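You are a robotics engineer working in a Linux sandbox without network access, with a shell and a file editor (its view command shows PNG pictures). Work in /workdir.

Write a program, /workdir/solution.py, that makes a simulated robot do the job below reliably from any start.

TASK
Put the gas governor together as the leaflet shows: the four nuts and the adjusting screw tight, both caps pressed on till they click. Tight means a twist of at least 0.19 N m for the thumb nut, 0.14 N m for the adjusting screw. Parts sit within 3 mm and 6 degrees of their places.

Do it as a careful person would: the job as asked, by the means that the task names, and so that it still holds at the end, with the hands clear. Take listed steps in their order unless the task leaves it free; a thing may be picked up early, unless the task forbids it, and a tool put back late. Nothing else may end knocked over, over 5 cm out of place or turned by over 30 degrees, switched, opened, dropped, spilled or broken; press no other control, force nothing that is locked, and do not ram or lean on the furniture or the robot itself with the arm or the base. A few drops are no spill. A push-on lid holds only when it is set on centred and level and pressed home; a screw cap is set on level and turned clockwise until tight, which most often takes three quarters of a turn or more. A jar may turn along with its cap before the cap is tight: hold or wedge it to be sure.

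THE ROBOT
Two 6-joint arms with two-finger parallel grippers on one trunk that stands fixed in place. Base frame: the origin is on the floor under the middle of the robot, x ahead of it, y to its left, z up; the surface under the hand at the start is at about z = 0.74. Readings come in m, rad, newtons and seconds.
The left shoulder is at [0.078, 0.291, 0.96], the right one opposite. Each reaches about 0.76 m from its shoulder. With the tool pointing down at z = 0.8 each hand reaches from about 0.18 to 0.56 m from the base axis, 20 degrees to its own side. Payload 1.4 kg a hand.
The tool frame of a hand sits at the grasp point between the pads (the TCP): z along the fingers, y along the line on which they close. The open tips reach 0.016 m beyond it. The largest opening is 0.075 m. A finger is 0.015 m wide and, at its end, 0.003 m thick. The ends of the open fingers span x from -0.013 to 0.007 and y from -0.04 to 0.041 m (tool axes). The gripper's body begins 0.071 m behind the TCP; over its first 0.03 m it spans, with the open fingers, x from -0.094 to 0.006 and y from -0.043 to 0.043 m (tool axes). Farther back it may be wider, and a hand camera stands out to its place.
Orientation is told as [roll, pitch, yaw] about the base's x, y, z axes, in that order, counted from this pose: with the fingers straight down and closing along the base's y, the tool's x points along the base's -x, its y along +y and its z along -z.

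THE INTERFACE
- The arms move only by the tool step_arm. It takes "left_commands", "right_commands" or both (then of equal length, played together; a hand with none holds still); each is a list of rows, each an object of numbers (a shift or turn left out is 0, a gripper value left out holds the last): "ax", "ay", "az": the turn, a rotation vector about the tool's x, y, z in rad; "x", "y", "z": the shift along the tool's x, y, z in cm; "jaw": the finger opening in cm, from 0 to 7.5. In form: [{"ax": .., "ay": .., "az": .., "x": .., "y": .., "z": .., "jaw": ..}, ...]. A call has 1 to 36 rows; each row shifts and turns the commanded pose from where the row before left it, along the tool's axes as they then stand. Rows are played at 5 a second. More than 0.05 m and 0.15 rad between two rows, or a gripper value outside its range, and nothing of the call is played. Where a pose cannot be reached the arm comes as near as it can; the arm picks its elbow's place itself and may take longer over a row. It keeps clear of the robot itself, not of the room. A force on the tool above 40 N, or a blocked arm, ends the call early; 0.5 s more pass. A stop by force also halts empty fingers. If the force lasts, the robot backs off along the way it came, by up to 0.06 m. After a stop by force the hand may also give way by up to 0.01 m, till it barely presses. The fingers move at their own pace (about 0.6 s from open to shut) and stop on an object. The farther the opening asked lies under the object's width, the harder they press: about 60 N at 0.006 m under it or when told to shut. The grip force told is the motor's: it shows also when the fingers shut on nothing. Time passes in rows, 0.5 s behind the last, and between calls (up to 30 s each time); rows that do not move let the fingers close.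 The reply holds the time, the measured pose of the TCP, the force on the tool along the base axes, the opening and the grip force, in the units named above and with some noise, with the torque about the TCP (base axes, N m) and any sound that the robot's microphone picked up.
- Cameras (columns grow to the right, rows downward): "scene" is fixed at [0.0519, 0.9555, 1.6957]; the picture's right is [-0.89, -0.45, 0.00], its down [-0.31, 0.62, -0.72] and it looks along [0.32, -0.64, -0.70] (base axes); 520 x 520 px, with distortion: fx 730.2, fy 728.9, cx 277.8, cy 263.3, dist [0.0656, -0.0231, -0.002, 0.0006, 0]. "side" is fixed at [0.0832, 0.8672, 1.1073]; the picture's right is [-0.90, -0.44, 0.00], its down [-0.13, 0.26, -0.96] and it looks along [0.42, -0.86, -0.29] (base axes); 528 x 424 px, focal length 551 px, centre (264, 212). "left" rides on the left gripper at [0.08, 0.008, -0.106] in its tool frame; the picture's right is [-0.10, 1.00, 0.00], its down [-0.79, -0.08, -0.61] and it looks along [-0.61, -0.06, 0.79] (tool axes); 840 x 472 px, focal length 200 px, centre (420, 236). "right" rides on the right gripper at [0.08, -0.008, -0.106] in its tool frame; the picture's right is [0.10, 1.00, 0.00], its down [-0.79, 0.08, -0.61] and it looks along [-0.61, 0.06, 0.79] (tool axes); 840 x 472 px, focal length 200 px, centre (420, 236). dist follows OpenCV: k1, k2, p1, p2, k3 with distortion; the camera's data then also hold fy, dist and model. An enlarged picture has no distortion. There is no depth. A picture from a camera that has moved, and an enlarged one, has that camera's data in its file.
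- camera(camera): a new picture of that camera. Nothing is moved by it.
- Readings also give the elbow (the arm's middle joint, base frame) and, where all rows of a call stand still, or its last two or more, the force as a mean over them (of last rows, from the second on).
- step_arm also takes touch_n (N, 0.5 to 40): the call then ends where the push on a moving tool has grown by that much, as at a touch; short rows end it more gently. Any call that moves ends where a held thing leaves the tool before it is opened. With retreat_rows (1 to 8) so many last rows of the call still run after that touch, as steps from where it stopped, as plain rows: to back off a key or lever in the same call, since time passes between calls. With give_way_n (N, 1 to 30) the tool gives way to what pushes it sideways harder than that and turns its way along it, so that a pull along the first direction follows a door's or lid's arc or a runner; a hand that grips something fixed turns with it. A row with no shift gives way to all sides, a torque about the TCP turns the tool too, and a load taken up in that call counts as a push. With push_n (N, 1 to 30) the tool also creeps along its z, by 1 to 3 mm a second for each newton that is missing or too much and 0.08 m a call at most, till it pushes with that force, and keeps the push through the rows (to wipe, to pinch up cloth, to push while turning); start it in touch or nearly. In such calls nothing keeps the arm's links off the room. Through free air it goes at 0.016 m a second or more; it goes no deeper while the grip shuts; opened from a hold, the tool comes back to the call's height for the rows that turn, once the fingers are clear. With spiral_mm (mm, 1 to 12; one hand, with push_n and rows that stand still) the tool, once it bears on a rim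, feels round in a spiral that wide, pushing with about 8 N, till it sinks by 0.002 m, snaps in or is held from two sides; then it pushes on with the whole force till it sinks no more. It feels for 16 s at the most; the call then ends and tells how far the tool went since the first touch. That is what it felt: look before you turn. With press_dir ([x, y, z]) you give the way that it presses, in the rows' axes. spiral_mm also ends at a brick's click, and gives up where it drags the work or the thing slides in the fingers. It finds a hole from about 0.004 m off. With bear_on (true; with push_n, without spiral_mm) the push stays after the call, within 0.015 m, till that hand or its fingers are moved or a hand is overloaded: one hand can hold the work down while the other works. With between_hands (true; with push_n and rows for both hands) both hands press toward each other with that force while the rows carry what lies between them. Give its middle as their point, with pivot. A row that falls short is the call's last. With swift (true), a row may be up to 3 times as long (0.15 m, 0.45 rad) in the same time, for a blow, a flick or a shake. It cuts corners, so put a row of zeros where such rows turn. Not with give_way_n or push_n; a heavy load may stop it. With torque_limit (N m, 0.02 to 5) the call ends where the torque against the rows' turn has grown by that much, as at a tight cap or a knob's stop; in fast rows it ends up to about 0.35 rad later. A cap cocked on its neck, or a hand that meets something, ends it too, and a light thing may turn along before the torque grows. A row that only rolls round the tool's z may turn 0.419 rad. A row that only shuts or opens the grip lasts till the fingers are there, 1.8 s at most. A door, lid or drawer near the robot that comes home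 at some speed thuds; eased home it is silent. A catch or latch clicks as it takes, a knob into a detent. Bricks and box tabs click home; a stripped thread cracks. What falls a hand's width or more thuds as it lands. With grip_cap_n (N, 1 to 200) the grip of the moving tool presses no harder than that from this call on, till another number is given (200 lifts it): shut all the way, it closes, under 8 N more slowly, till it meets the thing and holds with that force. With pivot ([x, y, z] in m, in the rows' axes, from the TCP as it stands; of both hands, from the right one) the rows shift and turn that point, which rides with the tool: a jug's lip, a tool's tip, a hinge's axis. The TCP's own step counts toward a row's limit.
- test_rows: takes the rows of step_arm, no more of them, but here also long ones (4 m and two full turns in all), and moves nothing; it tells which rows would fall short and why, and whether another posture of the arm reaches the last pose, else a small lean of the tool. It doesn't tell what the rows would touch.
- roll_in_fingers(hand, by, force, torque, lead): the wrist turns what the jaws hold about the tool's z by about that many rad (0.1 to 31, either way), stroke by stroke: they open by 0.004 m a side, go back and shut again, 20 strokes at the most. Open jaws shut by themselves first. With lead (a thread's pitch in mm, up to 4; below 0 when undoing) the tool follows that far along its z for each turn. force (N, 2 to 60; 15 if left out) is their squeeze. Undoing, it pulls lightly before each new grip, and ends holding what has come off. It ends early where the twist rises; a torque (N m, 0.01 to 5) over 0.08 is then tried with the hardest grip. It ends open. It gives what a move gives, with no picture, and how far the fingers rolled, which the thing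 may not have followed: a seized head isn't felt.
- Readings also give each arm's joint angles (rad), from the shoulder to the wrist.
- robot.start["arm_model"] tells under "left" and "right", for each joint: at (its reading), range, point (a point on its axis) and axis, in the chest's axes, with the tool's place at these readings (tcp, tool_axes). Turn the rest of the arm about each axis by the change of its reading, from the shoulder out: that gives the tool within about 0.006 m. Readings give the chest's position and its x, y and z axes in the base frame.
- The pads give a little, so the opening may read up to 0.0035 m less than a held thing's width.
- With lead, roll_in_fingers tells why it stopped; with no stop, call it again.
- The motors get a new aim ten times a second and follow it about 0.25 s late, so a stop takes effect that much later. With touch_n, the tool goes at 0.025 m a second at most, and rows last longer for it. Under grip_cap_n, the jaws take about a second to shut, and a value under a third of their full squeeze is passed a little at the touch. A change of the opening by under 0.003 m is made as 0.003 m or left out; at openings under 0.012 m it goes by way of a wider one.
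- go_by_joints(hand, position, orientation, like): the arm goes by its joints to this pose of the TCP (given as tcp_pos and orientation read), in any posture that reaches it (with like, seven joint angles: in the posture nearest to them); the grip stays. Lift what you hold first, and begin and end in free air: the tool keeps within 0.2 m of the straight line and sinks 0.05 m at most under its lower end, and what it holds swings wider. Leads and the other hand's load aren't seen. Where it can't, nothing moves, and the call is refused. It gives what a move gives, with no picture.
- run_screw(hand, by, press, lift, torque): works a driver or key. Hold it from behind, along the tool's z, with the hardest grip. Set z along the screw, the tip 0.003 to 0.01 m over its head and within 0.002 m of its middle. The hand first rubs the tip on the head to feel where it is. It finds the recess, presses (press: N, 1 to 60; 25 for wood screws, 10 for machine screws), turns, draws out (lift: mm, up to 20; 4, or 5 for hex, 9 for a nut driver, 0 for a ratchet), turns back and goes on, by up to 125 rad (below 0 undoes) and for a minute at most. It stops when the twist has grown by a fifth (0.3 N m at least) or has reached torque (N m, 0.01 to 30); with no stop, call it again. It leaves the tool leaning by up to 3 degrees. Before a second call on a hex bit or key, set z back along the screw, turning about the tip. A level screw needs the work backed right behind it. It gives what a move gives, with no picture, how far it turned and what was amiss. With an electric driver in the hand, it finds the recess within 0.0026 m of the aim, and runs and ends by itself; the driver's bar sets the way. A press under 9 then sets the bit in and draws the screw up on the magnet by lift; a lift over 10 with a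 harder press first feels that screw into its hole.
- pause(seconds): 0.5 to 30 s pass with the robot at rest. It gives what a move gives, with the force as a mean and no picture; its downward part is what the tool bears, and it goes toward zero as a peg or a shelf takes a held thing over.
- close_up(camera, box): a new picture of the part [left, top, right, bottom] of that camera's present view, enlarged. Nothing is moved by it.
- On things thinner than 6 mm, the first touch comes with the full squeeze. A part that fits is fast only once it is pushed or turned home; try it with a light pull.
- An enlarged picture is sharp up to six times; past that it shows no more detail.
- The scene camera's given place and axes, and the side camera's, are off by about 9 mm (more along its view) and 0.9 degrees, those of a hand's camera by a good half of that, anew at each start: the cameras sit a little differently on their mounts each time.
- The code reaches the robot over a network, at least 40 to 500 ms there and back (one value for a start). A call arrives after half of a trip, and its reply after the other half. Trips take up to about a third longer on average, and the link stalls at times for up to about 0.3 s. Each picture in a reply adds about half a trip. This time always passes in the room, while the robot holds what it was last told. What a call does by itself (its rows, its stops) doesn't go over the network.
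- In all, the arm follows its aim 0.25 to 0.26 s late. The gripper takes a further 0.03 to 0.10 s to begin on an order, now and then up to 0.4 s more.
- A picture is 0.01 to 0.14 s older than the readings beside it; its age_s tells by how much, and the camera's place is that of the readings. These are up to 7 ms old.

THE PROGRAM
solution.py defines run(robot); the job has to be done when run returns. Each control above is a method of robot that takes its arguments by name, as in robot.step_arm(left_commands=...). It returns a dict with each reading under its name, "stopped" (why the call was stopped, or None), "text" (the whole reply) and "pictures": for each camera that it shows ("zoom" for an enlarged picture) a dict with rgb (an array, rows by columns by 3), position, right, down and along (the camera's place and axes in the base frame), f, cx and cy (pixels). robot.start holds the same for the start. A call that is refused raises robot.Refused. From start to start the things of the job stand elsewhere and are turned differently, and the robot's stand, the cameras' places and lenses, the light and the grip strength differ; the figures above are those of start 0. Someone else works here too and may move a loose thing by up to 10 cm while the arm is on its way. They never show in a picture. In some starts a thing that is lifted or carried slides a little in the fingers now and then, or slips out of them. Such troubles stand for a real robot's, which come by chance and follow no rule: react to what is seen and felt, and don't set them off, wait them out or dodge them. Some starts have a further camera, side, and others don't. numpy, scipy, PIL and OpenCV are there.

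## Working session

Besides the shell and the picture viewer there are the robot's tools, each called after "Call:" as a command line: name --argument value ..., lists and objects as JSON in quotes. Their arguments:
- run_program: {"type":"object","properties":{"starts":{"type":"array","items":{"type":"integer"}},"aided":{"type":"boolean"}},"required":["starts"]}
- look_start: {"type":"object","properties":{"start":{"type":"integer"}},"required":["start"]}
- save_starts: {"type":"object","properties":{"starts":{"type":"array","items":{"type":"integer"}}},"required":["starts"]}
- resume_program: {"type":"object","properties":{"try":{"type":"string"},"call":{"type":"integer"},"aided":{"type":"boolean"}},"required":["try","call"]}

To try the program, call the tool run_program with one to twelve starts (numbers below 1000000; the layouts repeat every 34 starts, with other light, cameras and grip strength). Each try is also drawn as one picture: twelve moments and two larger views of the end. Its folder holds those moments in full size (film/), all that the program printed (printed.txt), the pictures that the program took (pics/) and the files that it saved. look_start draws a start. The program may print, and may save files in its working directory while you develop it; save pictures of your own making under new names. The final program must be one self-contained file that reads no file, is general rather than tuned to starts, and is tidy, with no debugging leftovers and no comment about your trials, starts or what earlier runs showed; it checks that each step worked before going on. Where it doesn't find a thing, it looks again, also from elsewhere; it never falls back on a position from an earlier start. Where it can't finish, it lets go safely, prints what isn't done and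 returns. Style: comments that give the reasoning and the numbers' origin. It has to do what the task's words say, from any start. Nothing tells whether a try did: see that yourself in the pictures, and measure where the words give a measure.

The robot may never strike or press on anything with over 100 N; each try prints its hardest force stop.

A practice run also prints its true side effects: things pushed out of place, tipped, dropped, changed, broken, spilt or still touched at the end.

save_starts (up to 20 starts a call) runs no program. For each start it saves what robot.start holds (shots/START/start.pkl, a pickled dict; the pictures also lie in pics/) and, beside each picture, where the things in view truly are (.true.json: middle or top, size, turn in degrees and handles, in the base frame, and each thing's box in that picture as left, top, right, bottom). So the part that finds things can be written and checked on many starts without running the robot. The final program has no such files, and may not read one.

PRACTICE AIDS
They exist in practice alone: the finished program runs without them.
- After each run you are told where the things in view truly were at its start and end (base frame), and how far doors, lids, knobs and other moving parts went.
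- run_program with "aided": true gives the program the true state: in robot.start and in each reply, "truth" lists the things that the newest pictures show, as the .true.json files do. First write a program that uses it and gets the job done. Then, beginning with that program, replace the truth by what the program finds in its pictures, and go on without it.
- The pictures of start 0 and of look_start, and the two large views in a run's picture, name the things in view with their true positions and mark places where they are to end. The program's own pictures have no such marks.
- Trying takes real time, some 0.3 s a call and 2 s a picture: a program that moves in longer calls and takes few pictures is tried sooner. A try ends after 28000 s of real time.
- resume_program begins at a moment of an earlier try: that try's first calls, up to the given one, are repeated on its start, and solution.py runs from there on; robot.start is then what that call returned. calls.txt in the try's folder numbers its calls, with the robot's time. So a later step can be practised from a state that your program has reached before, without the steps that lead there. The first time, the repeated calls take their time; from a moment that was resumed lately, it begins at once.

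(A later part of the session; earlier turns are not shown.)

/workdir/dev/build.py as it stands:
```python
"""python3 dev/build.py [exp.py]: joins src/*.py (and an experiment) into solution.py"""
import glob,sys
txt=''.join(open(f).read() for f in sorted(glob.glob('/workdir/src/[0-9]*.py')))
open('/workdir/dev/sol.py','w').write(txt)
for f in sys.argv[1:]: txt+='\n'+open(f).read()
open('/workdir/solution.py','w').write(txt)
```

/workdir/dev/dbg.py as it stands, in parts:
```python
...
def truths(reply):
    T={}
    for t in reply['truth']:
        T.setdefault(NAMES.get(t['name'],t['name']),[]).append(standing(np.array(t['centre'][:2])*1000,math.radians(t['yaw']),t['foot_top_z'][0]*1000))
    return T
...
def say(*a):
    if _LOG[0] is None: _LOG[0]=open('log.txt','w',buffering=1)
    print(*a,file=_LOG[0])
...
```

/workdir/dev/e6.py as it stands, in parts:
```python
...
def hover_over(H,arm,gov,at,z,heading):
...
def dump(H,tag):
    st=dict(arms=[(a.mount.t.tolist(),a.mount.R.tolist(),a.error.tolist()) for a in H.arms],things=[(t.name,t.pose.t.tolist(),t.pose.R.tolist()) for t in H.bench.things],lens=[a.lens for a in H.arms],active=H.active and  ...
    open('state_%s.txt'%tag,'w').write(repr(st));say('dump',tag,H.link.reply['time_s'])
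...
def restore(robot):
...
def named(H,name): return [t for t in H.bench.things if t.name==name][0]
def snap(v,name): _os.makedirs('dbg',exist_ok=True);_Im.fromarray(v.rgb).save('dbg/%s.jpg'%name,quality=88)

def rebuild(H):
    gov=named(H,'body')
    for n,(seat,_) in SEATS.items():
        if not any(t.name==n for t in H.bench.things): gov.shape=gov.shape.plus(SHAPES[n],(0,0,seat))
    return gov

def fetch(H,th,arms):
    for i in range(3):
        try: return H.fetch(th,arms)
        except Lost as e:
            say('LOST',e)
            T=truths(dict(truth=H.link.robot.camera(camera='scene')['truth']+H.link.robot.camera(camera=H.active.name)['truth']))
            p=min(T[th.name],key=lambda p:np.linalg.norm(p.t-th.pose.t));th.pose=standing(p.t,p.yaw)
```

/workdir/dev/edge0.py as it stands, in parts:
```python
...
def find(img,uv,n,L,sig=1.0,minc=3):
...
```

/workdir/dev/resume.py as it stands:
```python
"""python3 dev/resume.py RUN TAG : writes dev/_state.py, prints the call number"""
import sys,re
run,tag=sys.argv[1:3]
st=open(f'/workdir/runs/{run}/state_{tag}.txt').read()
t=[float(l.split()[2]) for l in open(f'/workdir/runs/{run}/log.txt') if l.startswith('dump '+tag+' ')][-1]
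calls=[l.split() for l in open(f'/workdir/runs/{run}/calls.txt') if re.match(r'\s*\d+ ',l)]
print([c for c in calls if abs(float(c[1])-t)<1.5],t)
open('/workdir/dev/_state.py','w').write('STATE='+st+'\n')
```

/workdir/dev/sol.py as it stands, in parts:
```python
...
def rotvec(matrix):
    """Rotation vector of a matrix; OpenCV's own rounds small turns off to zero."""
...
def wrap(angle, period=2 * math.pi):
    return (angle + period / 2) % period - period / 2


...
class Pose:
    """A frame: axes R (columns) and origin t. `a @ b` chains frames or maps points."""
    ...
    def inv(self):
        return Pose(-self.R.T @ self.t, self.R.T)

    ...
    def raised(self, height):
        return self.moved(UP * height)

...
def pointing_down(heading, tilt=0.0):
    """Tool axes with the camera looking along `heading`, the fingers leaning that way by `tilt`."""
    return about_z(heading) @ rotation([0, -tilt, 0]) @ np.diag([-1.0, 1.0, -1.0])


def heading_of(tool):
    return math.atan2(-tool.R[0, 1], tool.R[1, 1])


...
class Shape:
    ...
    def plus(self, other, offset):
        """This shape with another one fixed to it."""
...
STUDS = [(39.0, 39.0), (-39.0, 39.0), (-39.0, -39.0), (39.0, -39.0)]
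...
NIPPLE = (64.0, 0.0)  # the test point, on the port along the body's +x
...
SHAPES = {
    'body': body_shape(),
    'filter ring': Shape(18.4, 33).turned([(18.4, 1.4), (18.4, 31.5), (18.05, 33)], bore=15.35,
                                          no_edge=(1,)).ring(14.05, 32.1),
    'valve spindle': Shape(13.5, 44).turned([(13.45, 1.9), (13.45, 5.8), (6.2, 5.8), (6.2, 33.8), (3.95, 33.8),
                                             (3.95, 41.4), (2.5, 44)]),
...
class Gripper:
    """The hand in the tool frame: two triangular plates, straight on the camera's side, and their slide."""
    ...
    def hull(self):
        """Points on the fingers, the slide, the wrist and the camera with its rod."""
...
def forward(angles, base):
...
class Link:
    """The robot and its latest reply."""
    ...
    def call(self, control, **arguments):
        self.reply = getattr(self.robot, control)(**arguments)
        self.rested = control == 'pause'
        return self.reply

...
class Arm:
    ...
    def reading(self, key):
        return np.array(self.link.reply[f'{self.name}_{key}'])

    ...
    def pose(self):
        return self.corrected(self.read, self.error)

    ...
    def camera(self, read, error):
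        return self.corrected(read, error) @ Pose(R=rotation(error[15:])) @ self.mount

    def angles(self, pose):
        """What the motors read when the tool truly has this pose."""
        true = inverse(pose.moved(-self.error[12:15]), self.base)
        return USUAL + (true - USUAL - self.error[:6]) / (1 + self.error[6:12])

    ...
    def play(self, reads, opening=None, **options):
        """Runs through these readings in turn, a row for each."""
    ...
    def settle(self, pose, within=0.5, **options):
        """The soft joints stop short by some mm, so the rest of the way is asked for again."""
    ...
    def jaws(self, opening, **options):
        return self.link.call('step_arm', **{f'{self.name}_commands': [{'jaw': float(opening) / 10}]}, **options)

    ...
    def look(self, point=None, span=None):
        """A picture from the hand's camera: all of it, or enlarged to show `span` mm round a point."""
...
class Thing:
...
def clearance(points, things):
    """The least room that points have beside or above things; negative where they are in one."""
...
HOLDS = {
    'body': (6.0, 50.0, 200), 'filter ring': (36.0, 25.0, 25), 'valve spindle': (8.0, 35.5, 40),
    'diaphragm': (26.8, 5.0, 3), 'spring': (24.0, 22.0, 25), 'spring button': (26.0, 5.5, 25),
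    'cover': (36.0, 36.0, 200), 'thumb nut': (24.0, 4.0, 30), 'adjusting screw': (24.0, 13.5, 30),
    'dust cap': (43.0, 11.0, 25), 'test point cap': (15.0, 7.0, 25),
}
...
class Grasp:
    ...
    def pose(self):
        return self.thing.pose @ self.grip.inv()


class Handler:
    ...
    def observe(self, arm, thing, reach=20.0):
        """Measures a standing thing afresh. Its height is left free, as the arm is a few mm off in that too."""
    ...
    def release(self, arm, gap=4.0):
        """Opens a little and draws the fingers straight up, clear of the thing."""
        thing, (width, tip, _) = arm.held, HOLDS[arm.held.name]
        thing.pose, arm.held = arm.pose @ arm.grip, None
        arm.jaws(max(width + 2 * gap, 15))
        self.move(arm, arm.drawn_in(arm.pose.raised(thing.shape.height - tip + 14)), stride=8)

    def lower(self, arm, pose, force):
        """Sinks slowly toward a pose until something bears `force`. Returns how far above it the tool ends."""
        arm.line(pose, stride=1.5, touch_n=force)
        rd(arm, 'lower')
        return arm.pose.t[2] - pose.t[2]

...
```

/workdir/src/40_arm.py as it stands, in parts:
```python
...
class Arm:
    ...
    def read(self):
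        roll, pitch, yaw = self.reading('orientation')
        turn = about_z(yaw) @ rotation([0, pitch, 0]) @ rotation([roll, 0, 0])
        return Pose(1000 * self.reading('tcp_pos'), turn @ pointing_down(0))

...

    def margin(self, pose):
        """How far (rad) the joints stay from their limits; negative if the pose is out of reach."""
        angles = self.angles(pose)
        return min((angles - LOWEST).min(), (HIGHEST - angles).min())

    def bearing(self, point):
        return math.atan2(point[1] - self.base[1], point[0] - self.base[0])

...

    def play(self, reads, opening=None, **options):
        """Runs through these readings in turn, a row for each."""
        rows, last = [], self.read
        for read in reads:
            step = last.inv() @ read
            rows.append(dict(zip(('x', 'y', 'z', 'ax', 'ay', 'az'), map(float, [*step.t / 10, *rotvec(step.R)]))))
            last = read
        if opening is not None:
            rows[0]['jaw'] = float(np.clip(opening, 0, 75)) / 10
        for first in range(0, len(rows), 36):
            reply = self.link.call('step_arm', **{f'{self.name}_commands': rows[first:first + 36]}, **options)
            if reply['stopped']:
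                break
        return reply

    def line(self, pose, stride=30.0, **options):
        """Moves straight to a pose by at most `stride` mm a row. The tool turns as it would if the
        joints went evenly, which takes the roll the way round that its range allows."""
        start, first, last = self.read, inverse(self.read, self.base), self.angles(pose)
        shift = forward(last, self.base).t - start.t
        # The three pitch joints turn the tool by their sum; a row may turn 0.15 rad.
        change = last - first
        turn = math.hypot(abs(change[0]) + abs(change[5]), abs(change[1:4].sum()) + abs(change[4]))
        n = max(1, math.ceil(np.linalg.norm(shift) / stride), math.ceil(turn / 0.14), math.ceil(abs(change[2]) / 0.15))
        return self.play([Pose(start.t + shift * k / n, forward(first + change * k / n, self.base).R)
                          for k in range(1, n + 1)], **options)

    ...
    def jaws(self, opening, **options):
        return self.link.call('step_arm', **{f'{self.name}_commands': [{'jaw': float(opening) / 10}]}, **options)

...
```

```bash
cd /workdir && cat > dev/e7.py <<'E'
def run(robot):
    H=restore(robot);arm=H.arms[0];gov=rebuild(H);t0=_time.time()
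    at=STUDS[0];out=gov.pose.yaw+math.atan2(at[1],at[0])
    tip=gov.pose@[*at,59.5]
    def tool(h): return Pose(tip+[0,0,Gripper.TIP],pointing_down(h))
    def truth():
        T=truths(robot.camera(camera='left'));p=min(T['thumb nut'],key=lambda p:np.linalg.norm(p.t-tip));return 'nut %.0f %.0f cover %s %.0f'%(p.t[2],math.degrees(p.yaw),T['cover'][0].t[:2],math.degrees(T['cover'][0].yaw))
    say(truth())
    for cap,n in ((12,7),(25,7),(200,9)):
        arm.jaws(33);arm.settle(tool(out+.9),.8);arm.jaws(0,grip_cap_n=cap);h0=heading_of(arm.pose)
        for k in range(n):
            H.link.call('step_arm',left_commands=[{'az':.025},{'az':.025},{},{}]);r=H.link.reply;t=r['text'];i=t.lower().find('sound')
            say(cap,k,'%.1f'%math.degrees(h0-heading_of(arm.pose)),'F',arm.reading('wrist_force'),'M',arm.reading('moment'),'g%.0f'%arm.reading('grasp_force'),truth() if k%2==0 else '',t[i:i+60] if i>=0 else '')
    say('real',_time.time()-t0)
E
python3 dev/resume.py 019_start1 seat; python3 dev/build.py dev/dbg.py dev/e2.py dev/e6.py dev/_state.py dev/e7.py
```

```text
[['454', '675.6', 's', 'step_arm']] 675.6
```

Call:
resume_program --try "019_start1" --call 454 --aided true

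```text
start 1: the program ran to its end; ended at 735 s after 51 calls; force stops 0; side effects: gv nut1 is still touched; picture: runs/020_start1/film.png
truly, at the start (base frame, m): governor body middle [0.393, 0.178, 0.775], turned 1.0 degrees; filter ring middle [0.526, 0.104, 0.756], turned 89.0 degrees; valve spindle middle [0.354, 0.289, 0.762], turned 125.0 degrees; diaphragm middle [0.517, 0.475, 0.75], turned 162.0 degrees; spring middle [0.399, 0.414, 0.759], turned -131.0 degrees; spring button middle [0.325, 0.46, 0.747], turned 71.0 degrees; governor cover middle [0.559, -0.095, 0.775], turned -9.0 degrees; thumb nut middle [0.523, 0.174, 0.746], turned -158.0 degrees; thumb nut middle [0.431, 0.035, 0.746], turned -108.0 degrees; thumb nut middle [0.635, 0.248, 0.746], turned -136.0 degrees; thumb nut middle [0.495, 0.024, 0.746], turned 76.0 degrees; adjusting screw middle [0.332, -0.098, 0.752], turned 24.0 degrees; dust cap middle [0.657, 0.117, 0.753], turned -80.0 degrees; test point cap middle [0.488, 0.344, 0.749], turned 53.0 degrees
truly, at the end (base frame, m): governor body middle [0.393, 0.179, 0.775], turned -4.0 degrees; diaphragm middle [0.392, 0.179, 0.796], turned 176.0 degrees; spring button middle [0.392, 0.179, 0.841], turned 14.0 degrees; governor cover middle [0.393, 0.178, 0.824], turned 86.0 degrees; thumb nut middle [0.434, 0.215, 0.8], turned -118.0 degrees; thumb nut middle [0.431, 0.035, 0.746], turned -108.0 degrees; thumb nut middle [0.635, 0.248, 0.746], turned -136.0 degrees; thumb nut middle [0.495, 0.024, 0.746], turned 76.0 degrees; adjusting screw middle [0.332, -0.098, 0.752], turned 24.0 degrees; dust cap middle [0.657, 0.117, 0.753], turned -80.0 degrees; test point cap middle [0.488, 0.344, 0.749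], turned 53.0 degrees; governor leaflet middle [0.833, 0.215, 0.873], turned -91.0 degrees
```

```bash
cd /workdir; D=$(ls -d runs/*/ | tail -1); cut -c1-200 ${D}log.txt
```

```text
nut 794 -102 cover [393.00 178.00] 91
12 0 2.4 F [-1.70 -0.50  0.80] M [ 0.01  0.05 -0.01] g11 nut 794 -102 cover [393.00 178.00] 91 
12 1 4.9 F [-1.10  0.40  0.10] M [-0.02  0.02  0.06] g11  
12 2 7.5 F [-3.00  0.00 -0.40] M [-0.02 -0.03  0.07] g11 nut 794 -102 cover [393.00 178.00] 91 
12 3 10.5 F [-0.40  0.70  0.40] M [-0.04  0.04  0.12] g12  
12 4 13.0 F [-1.50 -0.40 -0.20] M [ 0.01 -0.02  0.09] g12 nut 794 -102 cover [393.00 178.00] 91 
12 5 16.3 F [ 0.60 -0.80  0.10] M [-0.01  0.01  0.12] g14  
12 6 18.9 F [ 0.60 -0.40 -1.10] M [0.03 0.03 0.04] g13 nut 794 -103 cover [393.00 178.00] 91 
25 0 2.1 F [-0.90  0.50 -0.10] M [-0.03  0.06  0.02] g26 nut 794 -103 cover [393.00 178.00] 91 
25 1 4.3 F [-1.50  0.20 -0.50] M [-0.01  0.00  0.09] g26  
25 2 7.2 F [ 0.80 -0.20  0.50] M [-0.02  0.14  0.16] g26 nut 794 -103 cover [393.00 178.00] 91 
25 3 9.6 F [-2.20 -0.20 -0.10] M [0.02 0.05 0.18] g26  
25 4 12.2 F [-0.40 -0.30 -0.10] M [-0.04  0.00  0.22] g27 nut 794 -105 cover [393.00 178.00] 91 
25 5 15.5 F [-1.20 -0.10  0.30] M [0.03 0.01 0.20] g27  
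25 6 18.3 F [-0.80 -0.60  0.00] M [0.02 0.00 0.20] g28 nut 794 -107 cover [393.00 178.00] 91 
200 0 1.1 F [-1.10  0.20  0.60] M [-0.07  0.22  0.16] g54 nut 794 -107 cover [393.00 178.00] 91 
200 1 4.3 F [ 0.20  0.50 -0.20] M [0.02 0.16 0.13] g54  
200 2 7.3 F [ 1.00 -0.30  0.60] M [-0.05  0.17  0.12] g54 nut 794 -108 cover [393.00 178.00] 91 
200 3 9.8 F [-1.30  0.30 -0.10] M [-0.02  0.14  0.18] g54  
200 4 12.4 F [ 2.10 -0.20  1.00] M [-0.01  0.07  0.18] g54 nut 794 -109 cover [394.00 178.00] 90 
200 5 14.8 F [-0.10 -0.50  0.10] M [0.02 0.10 0.29] g54  
200 6 17.6 F [ 2.10 -0.60 -0.40] M [0.03 0.38 0.24] g54 nut 794 -113 cover [394.00 178.00] 88 
200 7 19.9 F [ 0.30 -1.80  0.00] M [0.07 0.27 0.29] g54  
200 8 22.6 F [ 1.40 -1.00 -0.40] M [0.09 0.41 0.23] g54 nut 794 -118 cover [393.00 178.00] 86 
real 64.90653419494629
```

```bash
cd /workdir && cat > dev/e7.py <<'E'
def run(robot):
    H=restore(robot);arm=H.arms[0];gov=rebuild(H);t0=_time.time()
    at=STUDS[0]
    def truth():
        T=truths(robot.camera(camera='left'));p=min(T['thumb nut'],key=lambda p:np.linalg.norm(p.t-gov.pose@[*at,60]));c=T['cover'][0]
        return 'nut rel %.0f cover %s %.0f'%(math.degrees(wrap(p.yaw-c.yaw)),c.t[:2],math.degrees(c.yaw))
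    say(truth())
    for lim in (.15,.2,.25,.3,.35,.4,.5,-.15,-.25,-.35):
        arm.jaws(33);H.observe(arm,gov,8)
        out=gov.pose.yaw+math.atan2(at[1],at[0]);tip=gov.pose@[*at,60.5];s=np.sign(lim)
        def tool(h,d=0): return Pose(tip+[0,0,Gripper.TIP-d]+s*d*np.array([-math.sin(out),math.cos(out),0]),pointing_down(h))
        arm.settle(tool(out+.5*s),.8);arm.jaws(0,grip_cap_n=200);h0=heading_of(arm.pose)
        base=arm.read;reads=[forward(arm.angles(tool(out+s*(.5-.05*k),min(3,k))),arm.base) for k in range(1,13)]
        r=arm.play(reads,torque_limit=abs(lim));t=r['text'];i=t.lower().find('sound')
        say(lim,'%.1f'%math.degrees(h0-heading_of(arm.pose)),'F',arm.reading('wrist_force'),'M',arm.reading('moment'),r['stopped'],t[i:i+60] if i>=0 else '');say('     ',truth())
    say('real',_time.time()-t0)
E
python3 dev/build.py dev/dbg.py dev/e2.py dev/e6.py dev/_state.py dev/e7.py
```

```text
(no output)
```

Call:
resume_program --try "019_start1" --call 454 --aided true

```text
start 1: the program ran to its end; ended at 772 s after 83 calls; force stops 0; side effects: gv nut1 is still touched; picture: runs/021_start1/film.png
truly, at the start (base frame, m): governor body middle [0.393, 0.178, 0.775], turned 1.0 degrees; filter ring middle [0.526, 0.104, 0.756], turned 89.0 degrees; valve spindle middle [0.354, 0.289, 0.762], turned 125.0 degrees; diaphragm middle [0.517, 0.475, 0.75], turned 162.0 degrees; spring middle [0.399, 0.414, 0.759], turned -131.0 degrees; spring button middle [0.325, 0.46, 0.747], turned 71.0 degrees; governor cover middle [0.559, -0.095, 0.775], turned -9.0 degrees; thumb nut middle [0.523, 0.174, 0.746], turned -158.0 degrees; thumb nut middle [0.431, 0.035, 0.746], turned -108.0 degrees; thumb nut middle [0.635, 0.248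, 0.746], turned -136.0 degrees; thumb nut middle [0.495, 0.024, 0.746], turned 76.0 degrees; adjusting screw middle [0.332, -0.098, 0.752], turned 24.0 degrees; dust cap middle [0.657, 0.117, 0.753], turned -80.0 degrees; test point cap middle [0.488, 0.344, 0.749], turned 53.0 degrees
truly, at the end (base frame, m): governor body middle [0.393, 0.18, 0.775], turned -3.0 degrees; diaphragm middle [0.392, 0.18, 0.796], turned 177.0 degrees; spring button middle [0.392, 0.18, 0.84], turned 15.0 degrees; governor cover middle [0.393, 0.179, 0.823], turned 87.0 degrees; thumb nut middle [0.434, 0.216, 0.8], turned -120.0 degrees; thumb nut middle [0.431, 0.035, 0.746], turned -108.0 degrees; thumb nut middle [0.635, 0.248, 0.746], turned -136.0 degrees; thumb nut middle [0.495, 0.024, 0.746], turned 76.0 degrees; adjusting screw middle [0.332, -0.098, 0.752], turned 24.0 degrees; dust cap middle [0.657, 0.117, 0.753], turned -80.0 degrees; test point cap middle [0.488, 0.344, 0.749], turned 53.0 degrees; governor leaflet middle [0.833, 0.215, 0.873], turned -91.0 degrees
```

```bash
cd /workdir; D=$(ls -d runs/*/ | tail -1); cut -c1-260 ${D}log.txt
```

```text
nut rel 167 cover [393.00 178.00] 91
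#1 observe body 0.51/572 [-0.31 -0.21 -0.34]
0.15 1.3 F [2.50 0.70 1.60] M [ 0.04  0.25 -0.06] stopped in row 3 (left hand): the torque grew by the amount asked; the commanded pose is now the measured one 
      nut rel 167 cover [393.00 178.00] 91
#2 observe body 0.52/589 [-0.13  0.22  0.09]
0.2 1.4 F [-2.00  0.30  1.20] M [-0.02 -0.25 -0.08] stopped in row 2 (left hand): the torque grew by the amount asked; the commanded pose is now the measured one 
      nut rel 168 cover [393.00 178.00] 91
#3 observe body 0.51/593 [ 0.05  0.04 -0.39]
0.25 11.9 F [2.70 0.70 2.00] M [-0.02  0.07 -0.05] stopped in row 6 (left hand): the torque grew by the amount asked; the commanded pose is now the measured one 
      nut rel 166 cover [393.00 178.00] 91
#4 observe body 0.49/592 [ 0.13 -0.55  0.10]
0.3 16.0 F [ 0.80 -0.10  0.30] M [-0.02  0.06 -0.04] stopped in row 7 (left hand): the torque grew by the amount asked; the commanded pose is now the measured one 
      nut rel 162 cover [393.00 178.00] 91
#5 observe body 0.50/586 [0.09 0.05 0.29]
0.35 20.1 F [1.20 0.10 2.00] M [ 0.04  0.16 -0.06] stopped in row 9 (left hand): the torque grew by the amount asked; the commanded pose is now the measured one 
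      nut rel 159 cover [394.00 178.00] 90
#6 observe body 0.50/572 [ 0.24 -0.12 -0.22]
0.4 4.4 F [ 1.10 -0.40  1.70] M [ 0.01 -0.04 -0.01] stopped in row 3 (left hand): the torque grew by the amount asked; the commanded pose is now the measured one 
      nut rel 155 cover [394.00 178.00] 90
#7 observe body 0.53/603 [0.16 0.39 0.13]
0.5 32.1 F [-1.90  0.30  5.60] M [ 0.03 -0.01  0.34] None 
      nut rel 150 cover [393.00 179.00] 87
#8 observe body 0.52/555 [-0.77  1.30  0.07]
-0.15 -0.7 F [ 0.80 -2.00  1.00] M [0.17 0.15 0.07] stopped in row 3 (left hand): the torque grew by the amount asked; the commanded pose is now the measured one 
      nut rel 151 cover [393.00 179.00] 87
#9 observe body 0.51/504 [ 0.03 -0.36  0.09]
-0.25 -1.5 F [-2.80 -1.00  0.00] M [0.15 0.04 0.14] stopped in row 3 (left hand): the torque grew by the amount asked; the commanded pose is now the measured one 
      nut rel 152 cover [393.00 179.00] 87
#10 observe body 0.51/507 [-0.21 -0.14 -0.09]
-0.35 -2.7 F [ 2.70 -0.30  0.80] M [0.23 0.09 0.11] stopped in row 3 (left hand): the torque grew by the amount asked; the commanded pose is now the measured one 
      nut rel 153 cover [393.00 179.00] 87
real 70.63170838356018
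```

```bash
cd /workdir && python3 - <<'E'
s=open('src/40_arm.py').read()
old=s[s.index("    def play(self"):s.index("    def line(self")]
new='''    def play(self, steps, opening=None, **options):
        """Runs through poses in turn, a row for each. A number among them is an opening for the jaws."""
        rows, last = [], self.read
        for step in steps:
            if isinstance(step, Pose):
                change, last = last.inv() @ step, step
                rows.append(dict(zip(('x', 'y', 'z', 'ax', 'ay', 'az'),
                                     map(float, [*change.t / 10, *rotvec(change.R)]))))
            else:
                rows.append({'jaw': float(step) / 10})
        if opening is not None:
            rows[0]['jaw'] = float(np.clip(opening, 0, 75)) / 10
        for first in range(0, len(rows), 36):
            reply = self.link.call('step_arm', **{f'{self.name}_commands': rows[first:first + 36]}, **options)
            if reply['stopped']:
                break
        return reply

'''
s=s.replace(old,new)
s=s.replace('''    def margin(self, pose):''','''    def as_read(self, pose):
        return forward(self.angles(pose), self.base)

    def margin(self, pose):''')
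s=s.replace('''        return self.link.call('step_arm', **{f'{self.name}_commands': [{'jaw': float(opening) / 10}]}, **options)''','''        return self.play([opening], **options)''')
open('src/40_arm.py','w').write(s)
E
cat > dev/e7.py <<'E'
def swing(H,arm,tip,opening,things):
    hs=arm.bearing(tip)+np.radians(np.arange(-120,121,3));hull=Gripper(opening).hull()
    best=run_=[]
    for h in hs:
        p=Pose(tip+[0,0,Gripper.TIP],pointing_down(h))
        ok=arm.margin(p)>.03 and clearance(p@hull,things)>3.5 and (p@hull)[:,0].min()>172
        run_=run_+[h] if ok else []
        best=max(best,run_,key=len)
    return best[-1],best[0]
def rel(H,name,gov,at):
    T=truths(H.link.robot.camera(camera=H.active.name));p=min(T[name],key=lambda p:np.linalg.norm(p.t-gov.pose@[*at,60]));c=T['cover'][0]
    return '%s z%.0f rel %.0f cover %s %.0f'%(name,p.t[2]-740,math.degrees(wrap(p.yaw-c.yaw)),c.t[:2],math.degrees(c.yaw))
def screw(H,arm,gov,name,at,entry,tipz,lead,calls,fw,bk,shut):
    th=named(H,name);w=HOLDS[name][0]
    cover=Thing('cover',gov.pose.raised(48))
    first,last=swing(H,arm,gov.pose@[*at,tipz],w+9,[cover]);say('swing',math.degrees(first-last))
    fetch(H,th,[arm])
    tool=hover_over(H,arm,gov,at,entry,first)
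    H.lower(arm,tool(entry-18),5);z0=(gov.pose.inv()@arm.pose@arm.grip).t;say(name,'ends at',z0,rel(H,name,gov,at))
    arm.held=None;H.bench.things.remove(th);turned=0
    if lead: tipz=z0[2]+14
    def at_(h): return Pose(gov.pose@[*at,tipz-lead*turned/6.283+Gripper.TIP],pointing_down(h))
    arm.jaws(w+8,grip_cap_n=18);arm.settle(at_(first),.8)
    for c in range(calls):
        f=[arm.as_read(at_(h)) for h in np.linspace(first,last,math.ceil((first-last)/fw)+1)[1:]]
        b=[arm.as_read(at_(h)) for h in np.linspace(last,first,math.ceil((first-last)/bk)+1)[1:]]
        one=[shut]+f+[f[-1],w+8]+b+[b[-1]];n=36//len(one)
        t=H.link.reply['time_s'];t0=_time.time();r=arm.play(one*n,swift=True);turned+=n*(first-last)
        say(c,n,'%.1fs real %.1f'%(r['time_s']-t,_time.time()-t0),'turned %.0f'%math.degrees(turned),at_(first).t-arm.pose.t,r['stopped'],rel(H,name,gov,at))
    return at_,first,last
def run(robot):
    H=restore(robot);arm=H.arms[0];gov=rebuild(H)
    arm.jaws(33);arm.line(arm.pose.raised(30));H.bench.things.remove(min([t for t in H.bench.things if t.name=='thumb nut'],key=lambda t:np.linalg.norm(t.pose.t-[523,174,740])))
    gov.shape=gov.shape.plus(SHAPES['thumb nut'],(*STUDS[0],54))
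    screw(H,arm,gov,'thumb nut',STUDS[2],70,59.5,0,4,.4,.4,21.5)
    arm.line(arm.pose.raised(30))
    at_,first,last=screw(H,arm,gov,'adjusting screw',(0,0),118.5,125,1.0,7,.3,.4,21.5)
    dump(H,'screw')
E
python3 dev/build.py dev/dbg.py dev/e2.py dev/e6.py dev/_state.py dev/e7.py
```

```text
(no output)
```

Call:
resume_program --try "019_start1" --call 454 --aided true

```text
start 1: the program ran to its end; ended at 870 s after 101 calls; force stops 0; side effects: none; picture: runs/022_start1/film.png
truly, at the start (base frame, m): governor body middle [0.393, 0.178, 0.775], turned 1.0 degrees; filter ring middle [0.526, 0.104, 0.756], turned 89.0 degrees; valve spindle middle [0.354, 0.289, 0.762], turned 125.0 degrees; diaphragm middle [0.517, 0.475, 0.75], turned 162.0 degrees; spring middle [0.399, 0.414, 0.759], turned -131.0 degrees; spring button middle [0.325, 0.46, 0.747], turned 71.0 degrees; governor cover middle [0.559, -0.095, 0.775], turned -9.0 degrees; thumb nut middle [0.523, 0.174, 0.746], turned -158.0 degrees; thumb nut middle [0.431, 0.035, 0.746], turned -108.0 degrees; thumb nut middle [0.635, 0.248, 0.746], turned -136.0 degrees; thumb nut middle [0.495, 0.024, 0.746], turned 76.0 degrees; adjusting screw middle [0.332, -0.098, 0.752], turned 24.0 degrees; dust cap middle [0.657, 0.117, 0.753], turned -80.0 degrees; test point cap middle [0.488, 0.344, 0.749], turned 53.0 degrees
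truly, at the end (base frame, m): governor body middle [0.393, 0.178, 0.775], turned -1.0 degrees; diaphragm middle [0.392, 0.178, 0.796], turned 179.0 degrees; spring button middle [0.392, 0.178, 0.84], turned 17.0 degrees; governor cover middle [0.393, 0.178, 0.823], turned 89.0 degrees; thumb nut middle [0.433, 0.216, 0.8], turned -104.0 degrees; thumb nut middle [0.353, 0.14, 0.804], turned -15.0 degrees; thumb nut middle [0.635, 0.248, 0.746], turned -136.0 degrees; thumb nut middle [0.495, 0.024, 0.746], turned 76.0 degrees; adjusting screw middle [0.393, 0.178, 0.861], turned -167.0 degrees; dust cap middle [0.657, 0.117, 0.753], turned -80.0 degrees; test point cap middle [0.488, 0.344, 0.749], turned 53.0 degrees; governor leaflet middle [0.833, 0.215, 0.873], turned -91.0 degrees
```

```bash
cd /workdir; D=$(ls -d runs/*/ | tail -1); cut -c1-160 ${D}log.txt | grep -v '^#'
```

```text
swing 81.0
t699 l shut p [430.61  33.57 759.89] F [-1.70  0.20  0.70] M [ 0.02 -0.05 -0.02] w22.8 g26  
margin 0.6418165046955412
t718 l lower p [354.00 139.64 817.46] F [ 1.80 -1.20  3.50] M [0.04 0.07 0.01] w22.8 g26 stopped in row 14 (left hand): the force on the tool changed by as much
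thumb nut ends at [-39.53 -39.30  60.17] thumb nut z60 rel 128 cover [393.00 178.00] 91
0 3 9.7s real 5.5 turned 243 [ 0.17  1.35 -0.49] None thumb nut z59 rel -112 cover [393.00 178.00] 91
1 3 10.3s real 5.5 turned 486 [0.18 0.12 0.58] None thumb nut z59 rel 8 cover [393.00 178.00] 91
2 3 10.1s real 5.7 turned 729 [0.66 0.43 0.44] None thumb nut z58 rel 136 cover [393.00 178.00] 91
3 3 10.2s real 6.1 turned 972 [-1.32  0.41 -0.34] None thumb nut z57 rel -103 cover [393.00 178.00] 91
swing 239.99999999999997
t783 l shut p [ 331.51 -101.51  771.55] F [ 0.90 -2.00 -0.20] M [0.02 0.03 0.03] w23.3 g26  
margin 0.06298830213941509
t813 l lower p [392.46 177.17 880.35] F [-0.20  1.50 -2.60] M [-0.11  0.14 -0.03] w23.3 g26 stopped in row 10 (left hand): the force on the tool changed by as m
adjusting screw ends at [  0.56   0.18 111.75] adjusting screw z113 rel 104 cover [393.00 178.00] 91
0 1 7.2s real 4.9 turned 240 [ 0.27 -1.24 -0.42] None adjusting screw z112 rel -134 cover [393.00 178.00] 91
1 1 8.2s real 4.9 turned 480 [ 1.18  0.48 -1.30] None adjusting screw z111 rel -13 cover [393.00 178.00] 91
2 1 7.9s real 4.7 turned 720 [0.48 1.07 0.25] None adjusting screw z110 rel 107 cover [393.00 178.00] 91
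3 1 7.8s real 4.9 turned 960 [-1.82 -1.08 -1.01] None adjusting screw z109 rel -132 cover [393.00 178.00] 91
4 1 7.6s real 4.5 turned 1200 [ 0.78  0.41 -0.60] None adjusting screw z108 rel 104 cover [393.00 178.00] 90
5 1 7.4s real 4.5 turned 1440 [ 1.18 -0.35 -0.86] None adjusting screw z108 rel 104 cover [393.00 178.00] 89
6 1 7.5s real 4.8 turned 1680 [-0.92 -0.86 -1.12] None adjusting screw z108 rel 104 cover [393.00 178.00] 89
dump screw 869.2
```

```bash
cd /workdir && python3 - <<'E'
s=open('dev/e7.py').read()
s=s[:s.index('def run(robot)')]+'''
def sound(r): t=r['text'];i=t.lower().find('sound');return t[i:i+100] if i>=0 else [l for l in t.split('\\n') if 'click' in l]
def run(robot):
    H=restore(robot);arm=H.arms[0];gov=rebuild(H)
    gov.shape=gov.shape.plus(SHAPES['thumb nut'],(*STUDS[0],54)).plus(SHAPES['adjusting screw'],(0,0,108))
    H.observe(arm,gov,8)
    def tool(h): return Pose(gov.pose@[0,0,122+16],pointing_down(h))
    h0=arm.bearing(gov.pose.t)+.5;arm.settle(tool(h0),.8);arm.jaws(0,grip_cap_n=200)
    for k in range(4):
        arm.play([arm.as_read(tool(h0-.14*k-d)) for d in (.07,.14)]);say('%.1f'%math.degrees(h0-heading_of(arm.pose)),arm.reading('moment'),rel(H,'adjusting screw',gov,(0,0)))
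    arm.jaws(33);arm.line(arm.pose.raised(30))
    for name,at,entry,hd in (('test point cap',NIPPLE,54,gov.pose.yaw),('dust cap',(0,0),133,arm.bearing(gov.pose.t))):
        HOLDS[name]=HOLDS[name][:2]+(10,)
        th=named(H,name);fetch(H,th,[arm])
        tool=hover_over(H,arm,gov,at,entry,hd)
        H.lower(arm,tool(entry-30),4);say(name,'ends at',(gov.pose.inv()@arm.pose@arm.grip).t,rel(H,name,gov,at),sound(H.link.reply))
        H.release(arm,3);H.bench.things.remove(th);say(rel(H,name,gov,at));snap(arm.look(th.pose@[0,0,10],40),name[:4]+'0')
        top=(gov.pose.inv()@th.pose).t[2]+th.shape.height
        arm.jaws(0,grip_cap_n=10)
        def press(z): return Pose(gov.pose@[*at,z+16],pointing_down(hd))
        arm.settle(press(top+4));dump(H,name[:4])
        for f in (4,8,12,16,20,25,30):
            r=arm.line(press(top-30),stride=1.5,touch_n=f);say(f,(gov.pose.inv()@arm.pose).t-[0,0,16],arm.reading('wrist_force'),(r['stopped'] or '')[:50],sound(r),rel(H,name,gov,at))
            if sound(r): say(r['text'][-300:],[k for k in r if k not in robot.start]);break
        arm.line(press(top+25));snap(arm.look(th.pose@[0,0,10],40),name[:4]+'1')
'''
open('dev/e7.py','w').write(s)
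E
python3 dev/resume.py 022_start1 screw; tail -2 runs/022_start1/calls.txt;python3 dev/build.py dev/dbg.py dev/e2.py dev/e6.py dev/_state.py dev/e7.py
```

```text
[['554', '869.2', 's', 'step_arm'], ['555', '869.5', 's', 'camera']] 869.2
554 869.2 s step_arm
555 869.5 s camera
```

Call:
resume_program --try "022_start1" --call 555 --aided true

```text
start 1: the program ran to its end; ended at 1071 s after 161 calls; force stops 0; side effects: none; picture: runs/023_start1/film.png
truly, at the start (base frame, m): governor body middle [0.393, 0.178, 0.775], turned 1.0 degrees; filter ring middle [0.526, 0.104, 0.756], turned 89.0 degrees; valve spindle middle [0.354, 0.289, 0.762], turned 125.0 degrees; diaphragm middle [0.517, 0.475, 0.75], turned 162.0 degrees; spring middle [0.399, 0.414, 0.759], turned -131.0 degrees; spring button middle [0.325, 0.46, 0.747], turned 71.0 degrees; governor cover middle [0.559, -0.095, 0.775], turned -9.0 degrees; thumb nut middle [0.523, 0.174, 0.746], turned -158.0 degrees; thumb nut middle [0.431, 0.035, 0.746], turned -108.0 degrees; thumb nut middle [0.635, 0.248, 0.746], turned -136.0 degrees; thumb nut middle [0.495, 0.024, 0.746], turned 76.0 degrees; adjusting screw middle [0.332, -0.098, 0.752], turned 24.0 degrees; dust cap middle [0.657, 0.117, 0.753], turned -80.0 degrees; test point cap middle [0.488, 0.344, 0.749], turned 53.0 degrees
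truly, at the end (base frame, m): governor body middle [0.392, 0.179, 0.775], turned -23.0 degrees; diaphragm middle [0.392, 0.179, 0.796], turned 157.0 degrees; governor cover middle [0.392, 0.178, 0.823], turned 67.0 degrees; thumb nut middle [0.444, 0.199, 0.8], turned -126.0 degrees; thumb nut middle [0.341, 0.158, 0.804], turned -36.0 degrees; thumb nut middle [0.635, 0.248, 0.746], turned -136.0 degrees; thumb nut middle [0.495, 0.024, 0.746], turned 76.0 degrees; adjusting screw middle [0.392, 0.178, 0.861], turned 171.0 degrees; dust cap middle [0.392, 0.178, 0.865], turned -84.0 degrees; test point cap middle [0.482, 0.199, 0.748], turned 180.0 degrees; governor leaflet middle [0.833, 0.215, 0.873], turned -91.0 degrees
```

```bash
cd /workdir; D=$(ls -d runs/*/ | tail -1); cut -c1-200 ${D}log.txt
```

```text
#1 observe body 0.54/827 [ 0.03  0.42 -0.19]
5.8 [ 0.05 -0.02  0.40] adjusting screw z108 rel 104 cover [393.00 178.00] 88
16.0 [ 0.01 -0.08  0.40] adjusting screw z108 rel 104 cover [393.00 178.00] 80
24.5 [ 0.07 -0.13  0.35] adjusting screw z108 rel 104 cover [393.00 179.00] 72
31.6 [-0.15 -0.09  0.41] adjusting screw z108 rel 104 cover [394.00 178.00] 66
#2 observe test point cap 0.68/84 [-1.26  1.29  0.72]
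#3 observe test point cap 0.72/84 [ 0.48 -0.73 -1.16]
t905 l shut p [487.73 343.76 762.09] F [-1.40  0.10  0.20] M [-0.04  0.04  0.03] w14.4 g13  
#4 inspect test point cap 0.78/63 [-0.40 -0.69 -0.10 -0.80 -0.16  0.00]
margin 0.45573886748993564
#5 inspect test point cap 0.76/63 [-0.16 -0.08  0.16  0.23 -0.19  0.00]
#6 observe body 0.31/680 [2.00 1.17 0.36]
not seen
t924 l lower p [459.64 174.84 792.67] F [-1.70  0.80  0.90] M [ 0.00  0.00 -0.03] w14.4 g13 stopped in row 21 (left hand): the force on the tool changed by as much as was asked; the  
test point cap ends at [67.63 -0.59 29.90] test point cap z31 rel -21 cover [394.00 178.00] 66 []
test point cap z-2 rel 114 cover [393.00 178.00] 66
dump test 934.7
4 [66.18  0.76 22.35] [ 2.10 -0.80 -0.20] stopped in row 22 (left hand): the force on the to [] test point cap z-2 rel 114 cover [393.00 178.00] 66
8 [66.31  0.15 21.59] [-1.40  1.00  0.40] stopped in row 4 (left hand): the force on the too [] test point cap z-2 rel 114 cover [393.00 178.00] 66
12 [66.22 -0.47 20.57] [-0.40  0.40  4.00]  [] test point cap z-2 rel 114 cover [393.00 178.00] 66
16 [66.11  0.03 20.28] [ 4.70 -2.10  8.20]  [] test point cap z-2 rel 114 cover [393.00 178.00] 66
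20 [65.62 -0.49 19.18] [ 1.80 -1.30 11.10]  [] test point cap z-2 rel 114 cover [393.00 178.00] 66
25 [67.10 -0.14 13.96] [ 4.30 -1.20  3.10]  [] test point cap z-2 rel 114 cover [393.00 178.00] 66
30 [67.58  1.40 13.92] [ 5.10 -1.40  1.50]  [] test point cap z-2 rel 114 cover [393.00 178.00] 66
#7 observe dust cap 0.77/144 [ 3.32 -0.18  2.50]
#8 observe dust cap 0.77/144 [ 0.26 -0.28  0.11]
t973 l shut p [654.70 119.67 770.36] F [ 1.40 -1.50  1.80] M [0.00 0.05 0.01] w42.2 g13  
#9 inspect dust cap 0.73/121 [ 0.48  1.34 -0.02 -0.13 -0.46  0.10]
#10 inspect dust cap 0.71/121 [-0.04 -0.03 -0.01  0.05 -0.17 -0.03]
t991 l lower p [481.89 281.87 768.60] F [-0.30  0.00  1.20] M [ 0.02 -0.04 -0.02] w42.2 g13 stopped in row 8 (left hand): the force on the tool changed by as much as was asked; the c 
#11 observe dust cap 0.75/144 [0.21 0.08 0.36]
#12 observe dust cap 0.71/162 [-2.93  0.32 -0.67]
#13 observe dust cap 0.69/162 [ 0.44 -1.70  0.04]
t1015 l shut p [485.98 280.25 765.98] F [ 1.70 -0.40  1.50] M [0.01 0.03 0.02] w42.2 g11  
#14 inspect dust cap 0.74/145 [ 0.11  0.01  0.08 -0.16  0.00  0.00]
margin 0.34417906980482216
#15 inspect dust cap 0.76/146 [-0.08 -0.04  0.12  0.06 -0.02  0.00]
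#16 observe body 0.25/636 [-0.08  1.84 -0.32]
not seen
t1035 l lower p [393.01 177.39 877.05] F [-0.10  0.20  1.70] M [ 0.02 -0.03  0.00] w42.2 g11 stopped in row 22 (left hand): the force on the tool changed by as much as was asked; the  
dust cap ends at [  0.56   0.26 110.41] dust cap z111 rel -151 cover [392.00 178.00] 67 []
dust cap z111 rel -151 cover [392.00 178.00] 67
dump dust 1048.2
4 [  0.03   0.27 138.61] [-0.80  0.30  0.50] stopped in row 4 (left hand): the force on the too [] dust cap z111 rel -151 cover [392.00 178.00] 67
8 [  0.43   0.49 138.72] [ 1.70 -0.60  0.30] stopped in row 4 (left hand): the force on the too [] dust cap z111 rel -151 cover [392.00 178.00] 67
12 [  0.23   0.58 138.42] [ 1.80 -1.80  1.30] stopped in row 5 (left hand): the force on the too [] dust cap z111 rel -151 cover [392.00 178.00] 67
16 [ -0.27   1.09 138.23] [-1.80 -0.70 -1.00] stopped in row 8 (left hand): the force on the too [] dust cap z111 rel -151 cover [392.00 178.00] 67
20 [ -1.06   0.65 138.02] [-2.10  0.10  0.00] stopped in row 8 (left hand): the force on the too [] dust cap z111 rel -151 cover [392.00 178.00] 67
25 [ -1.36   0.43 137.71] [0.70 0.50 5.50] stopped in row 11 (left hand): the force on the to [] dust cap z111 rel -151 cover [392.00 178.00] 67
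30 [ -1.94   0.30 136.77] [ 4.00 -0.40 16.40] stopped in row 17 (left hand): the force on the to [] dust cap z111 rel -151 cover [392.00 178.00] 67
```

```bash
cd /workdir && cat >> dev/dbg.py <<'E'
_call=Link.call
def _logged(self,control,**a):
    r=_call(self,control,**a)
    for l in r['text'].split('\n'):
        if not l.startswith(('time_s','left_','right_','chest','stopped')) and l.strip(): say('  >> t%.0f'%r['time_s'],l[:200])
    return r
Link.call=_logged
E
python3 - <<'E'
s=open('/workdir/dev/e7.py').read()
i=s.index("    def tool(h): return Pose(gov.pose@[0,0,122+16]");j=s.index("    arm.jaws(33);arm.line(arm.pose.raised(30))\n    for name")
s=s[:i]+s[j:]
s=s.replace("        H.release(arm,3);H.bench","        say(H.link.reply['text'][-400:]);H.release(arm,3);H.bench")
open('/workdir/dev/e7.py','w').write(s)
E
python3 dev/build.py dev/dbg.py dev/e2.py dev/e6.py dev/_state.py dev/e7.py
```

```text
(no output)
```

Call:
resume_program --try "022_start1" --call 555 --aided true

```text
start 1: the program ran to its end; ended at 1078 s after 159 calls; force stops 0; side effects: none; picture: runs/024_start1/film.png
truly, at the start (base frame, m): governor body middle [0.393, 0.178, 0.775], turned 1.0 degrees; filter ring middle [0.526, 0.104, 0.756], turned 89.0 degrees; valve spindle middle [0.354, 0.289, 0.762], turned 125.0 degrees; diaphragm middle [0.517, 0.475, 0.75], turned 162.0 degrees; spring middle [0.399, 0.414, 0.759], turned -131.0 degrees; spring button middle [0.325, 0.46, 0.747], turned 71.0 degrees; governor cover middle [0.559, -0.095, 0.775], turned -9.0 degrees; thumb nut middle [0.523, 0.174, 0.746], turned -158.0 degrees; thumb nut middle [0.431, 0.035, 0.746], turned -108.0 degrees; thumb nut middle [0.635, 0.248, 0.746],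 turned -136.0 degrees; thumb nut middle [0.495, 0.024, 0.746], turned 76.0 degrees; adjusting screw middle [0.332, -0.098, 0.752], turned 24.0 degrees; dust cap middle [0.657, 0.117, 0.753], turned -80.0 degrees; test point cap middle [0.488, 0.344, 0.749], turned 53.0 degrees
truly, at the end (base frame, m): governor body middle [0.393, 0.178, 0.775], turned -1.0 degrees; diaphragm middle [0.392, 0.178, 0.796], turned 179.0 degrees; governor cover middle [0.393, 0.178, 0.823], turned 89.0 degrees; thumb nut middle [0.433, 0.216, 0.8], turned -104.0 degrees; thumb nut middle [0.353, 0.14, 0.804], turned -15.0 degrees; thumb nut middle [0.635, 0.248, 0.746], turned -136.0 degrees; thumb nut middle [0.495, 0.024, 0.746], turned 76.0 degrees; dust cap middle [0.393, 0.178, 0.865], turned -83.0 degrees; test point cap middle [0.457, 0.177, 0.792], turned 45.0 degrees; governor leaflet middle [0.833, 0.215, 0.873], turned -91.0 degrees
```

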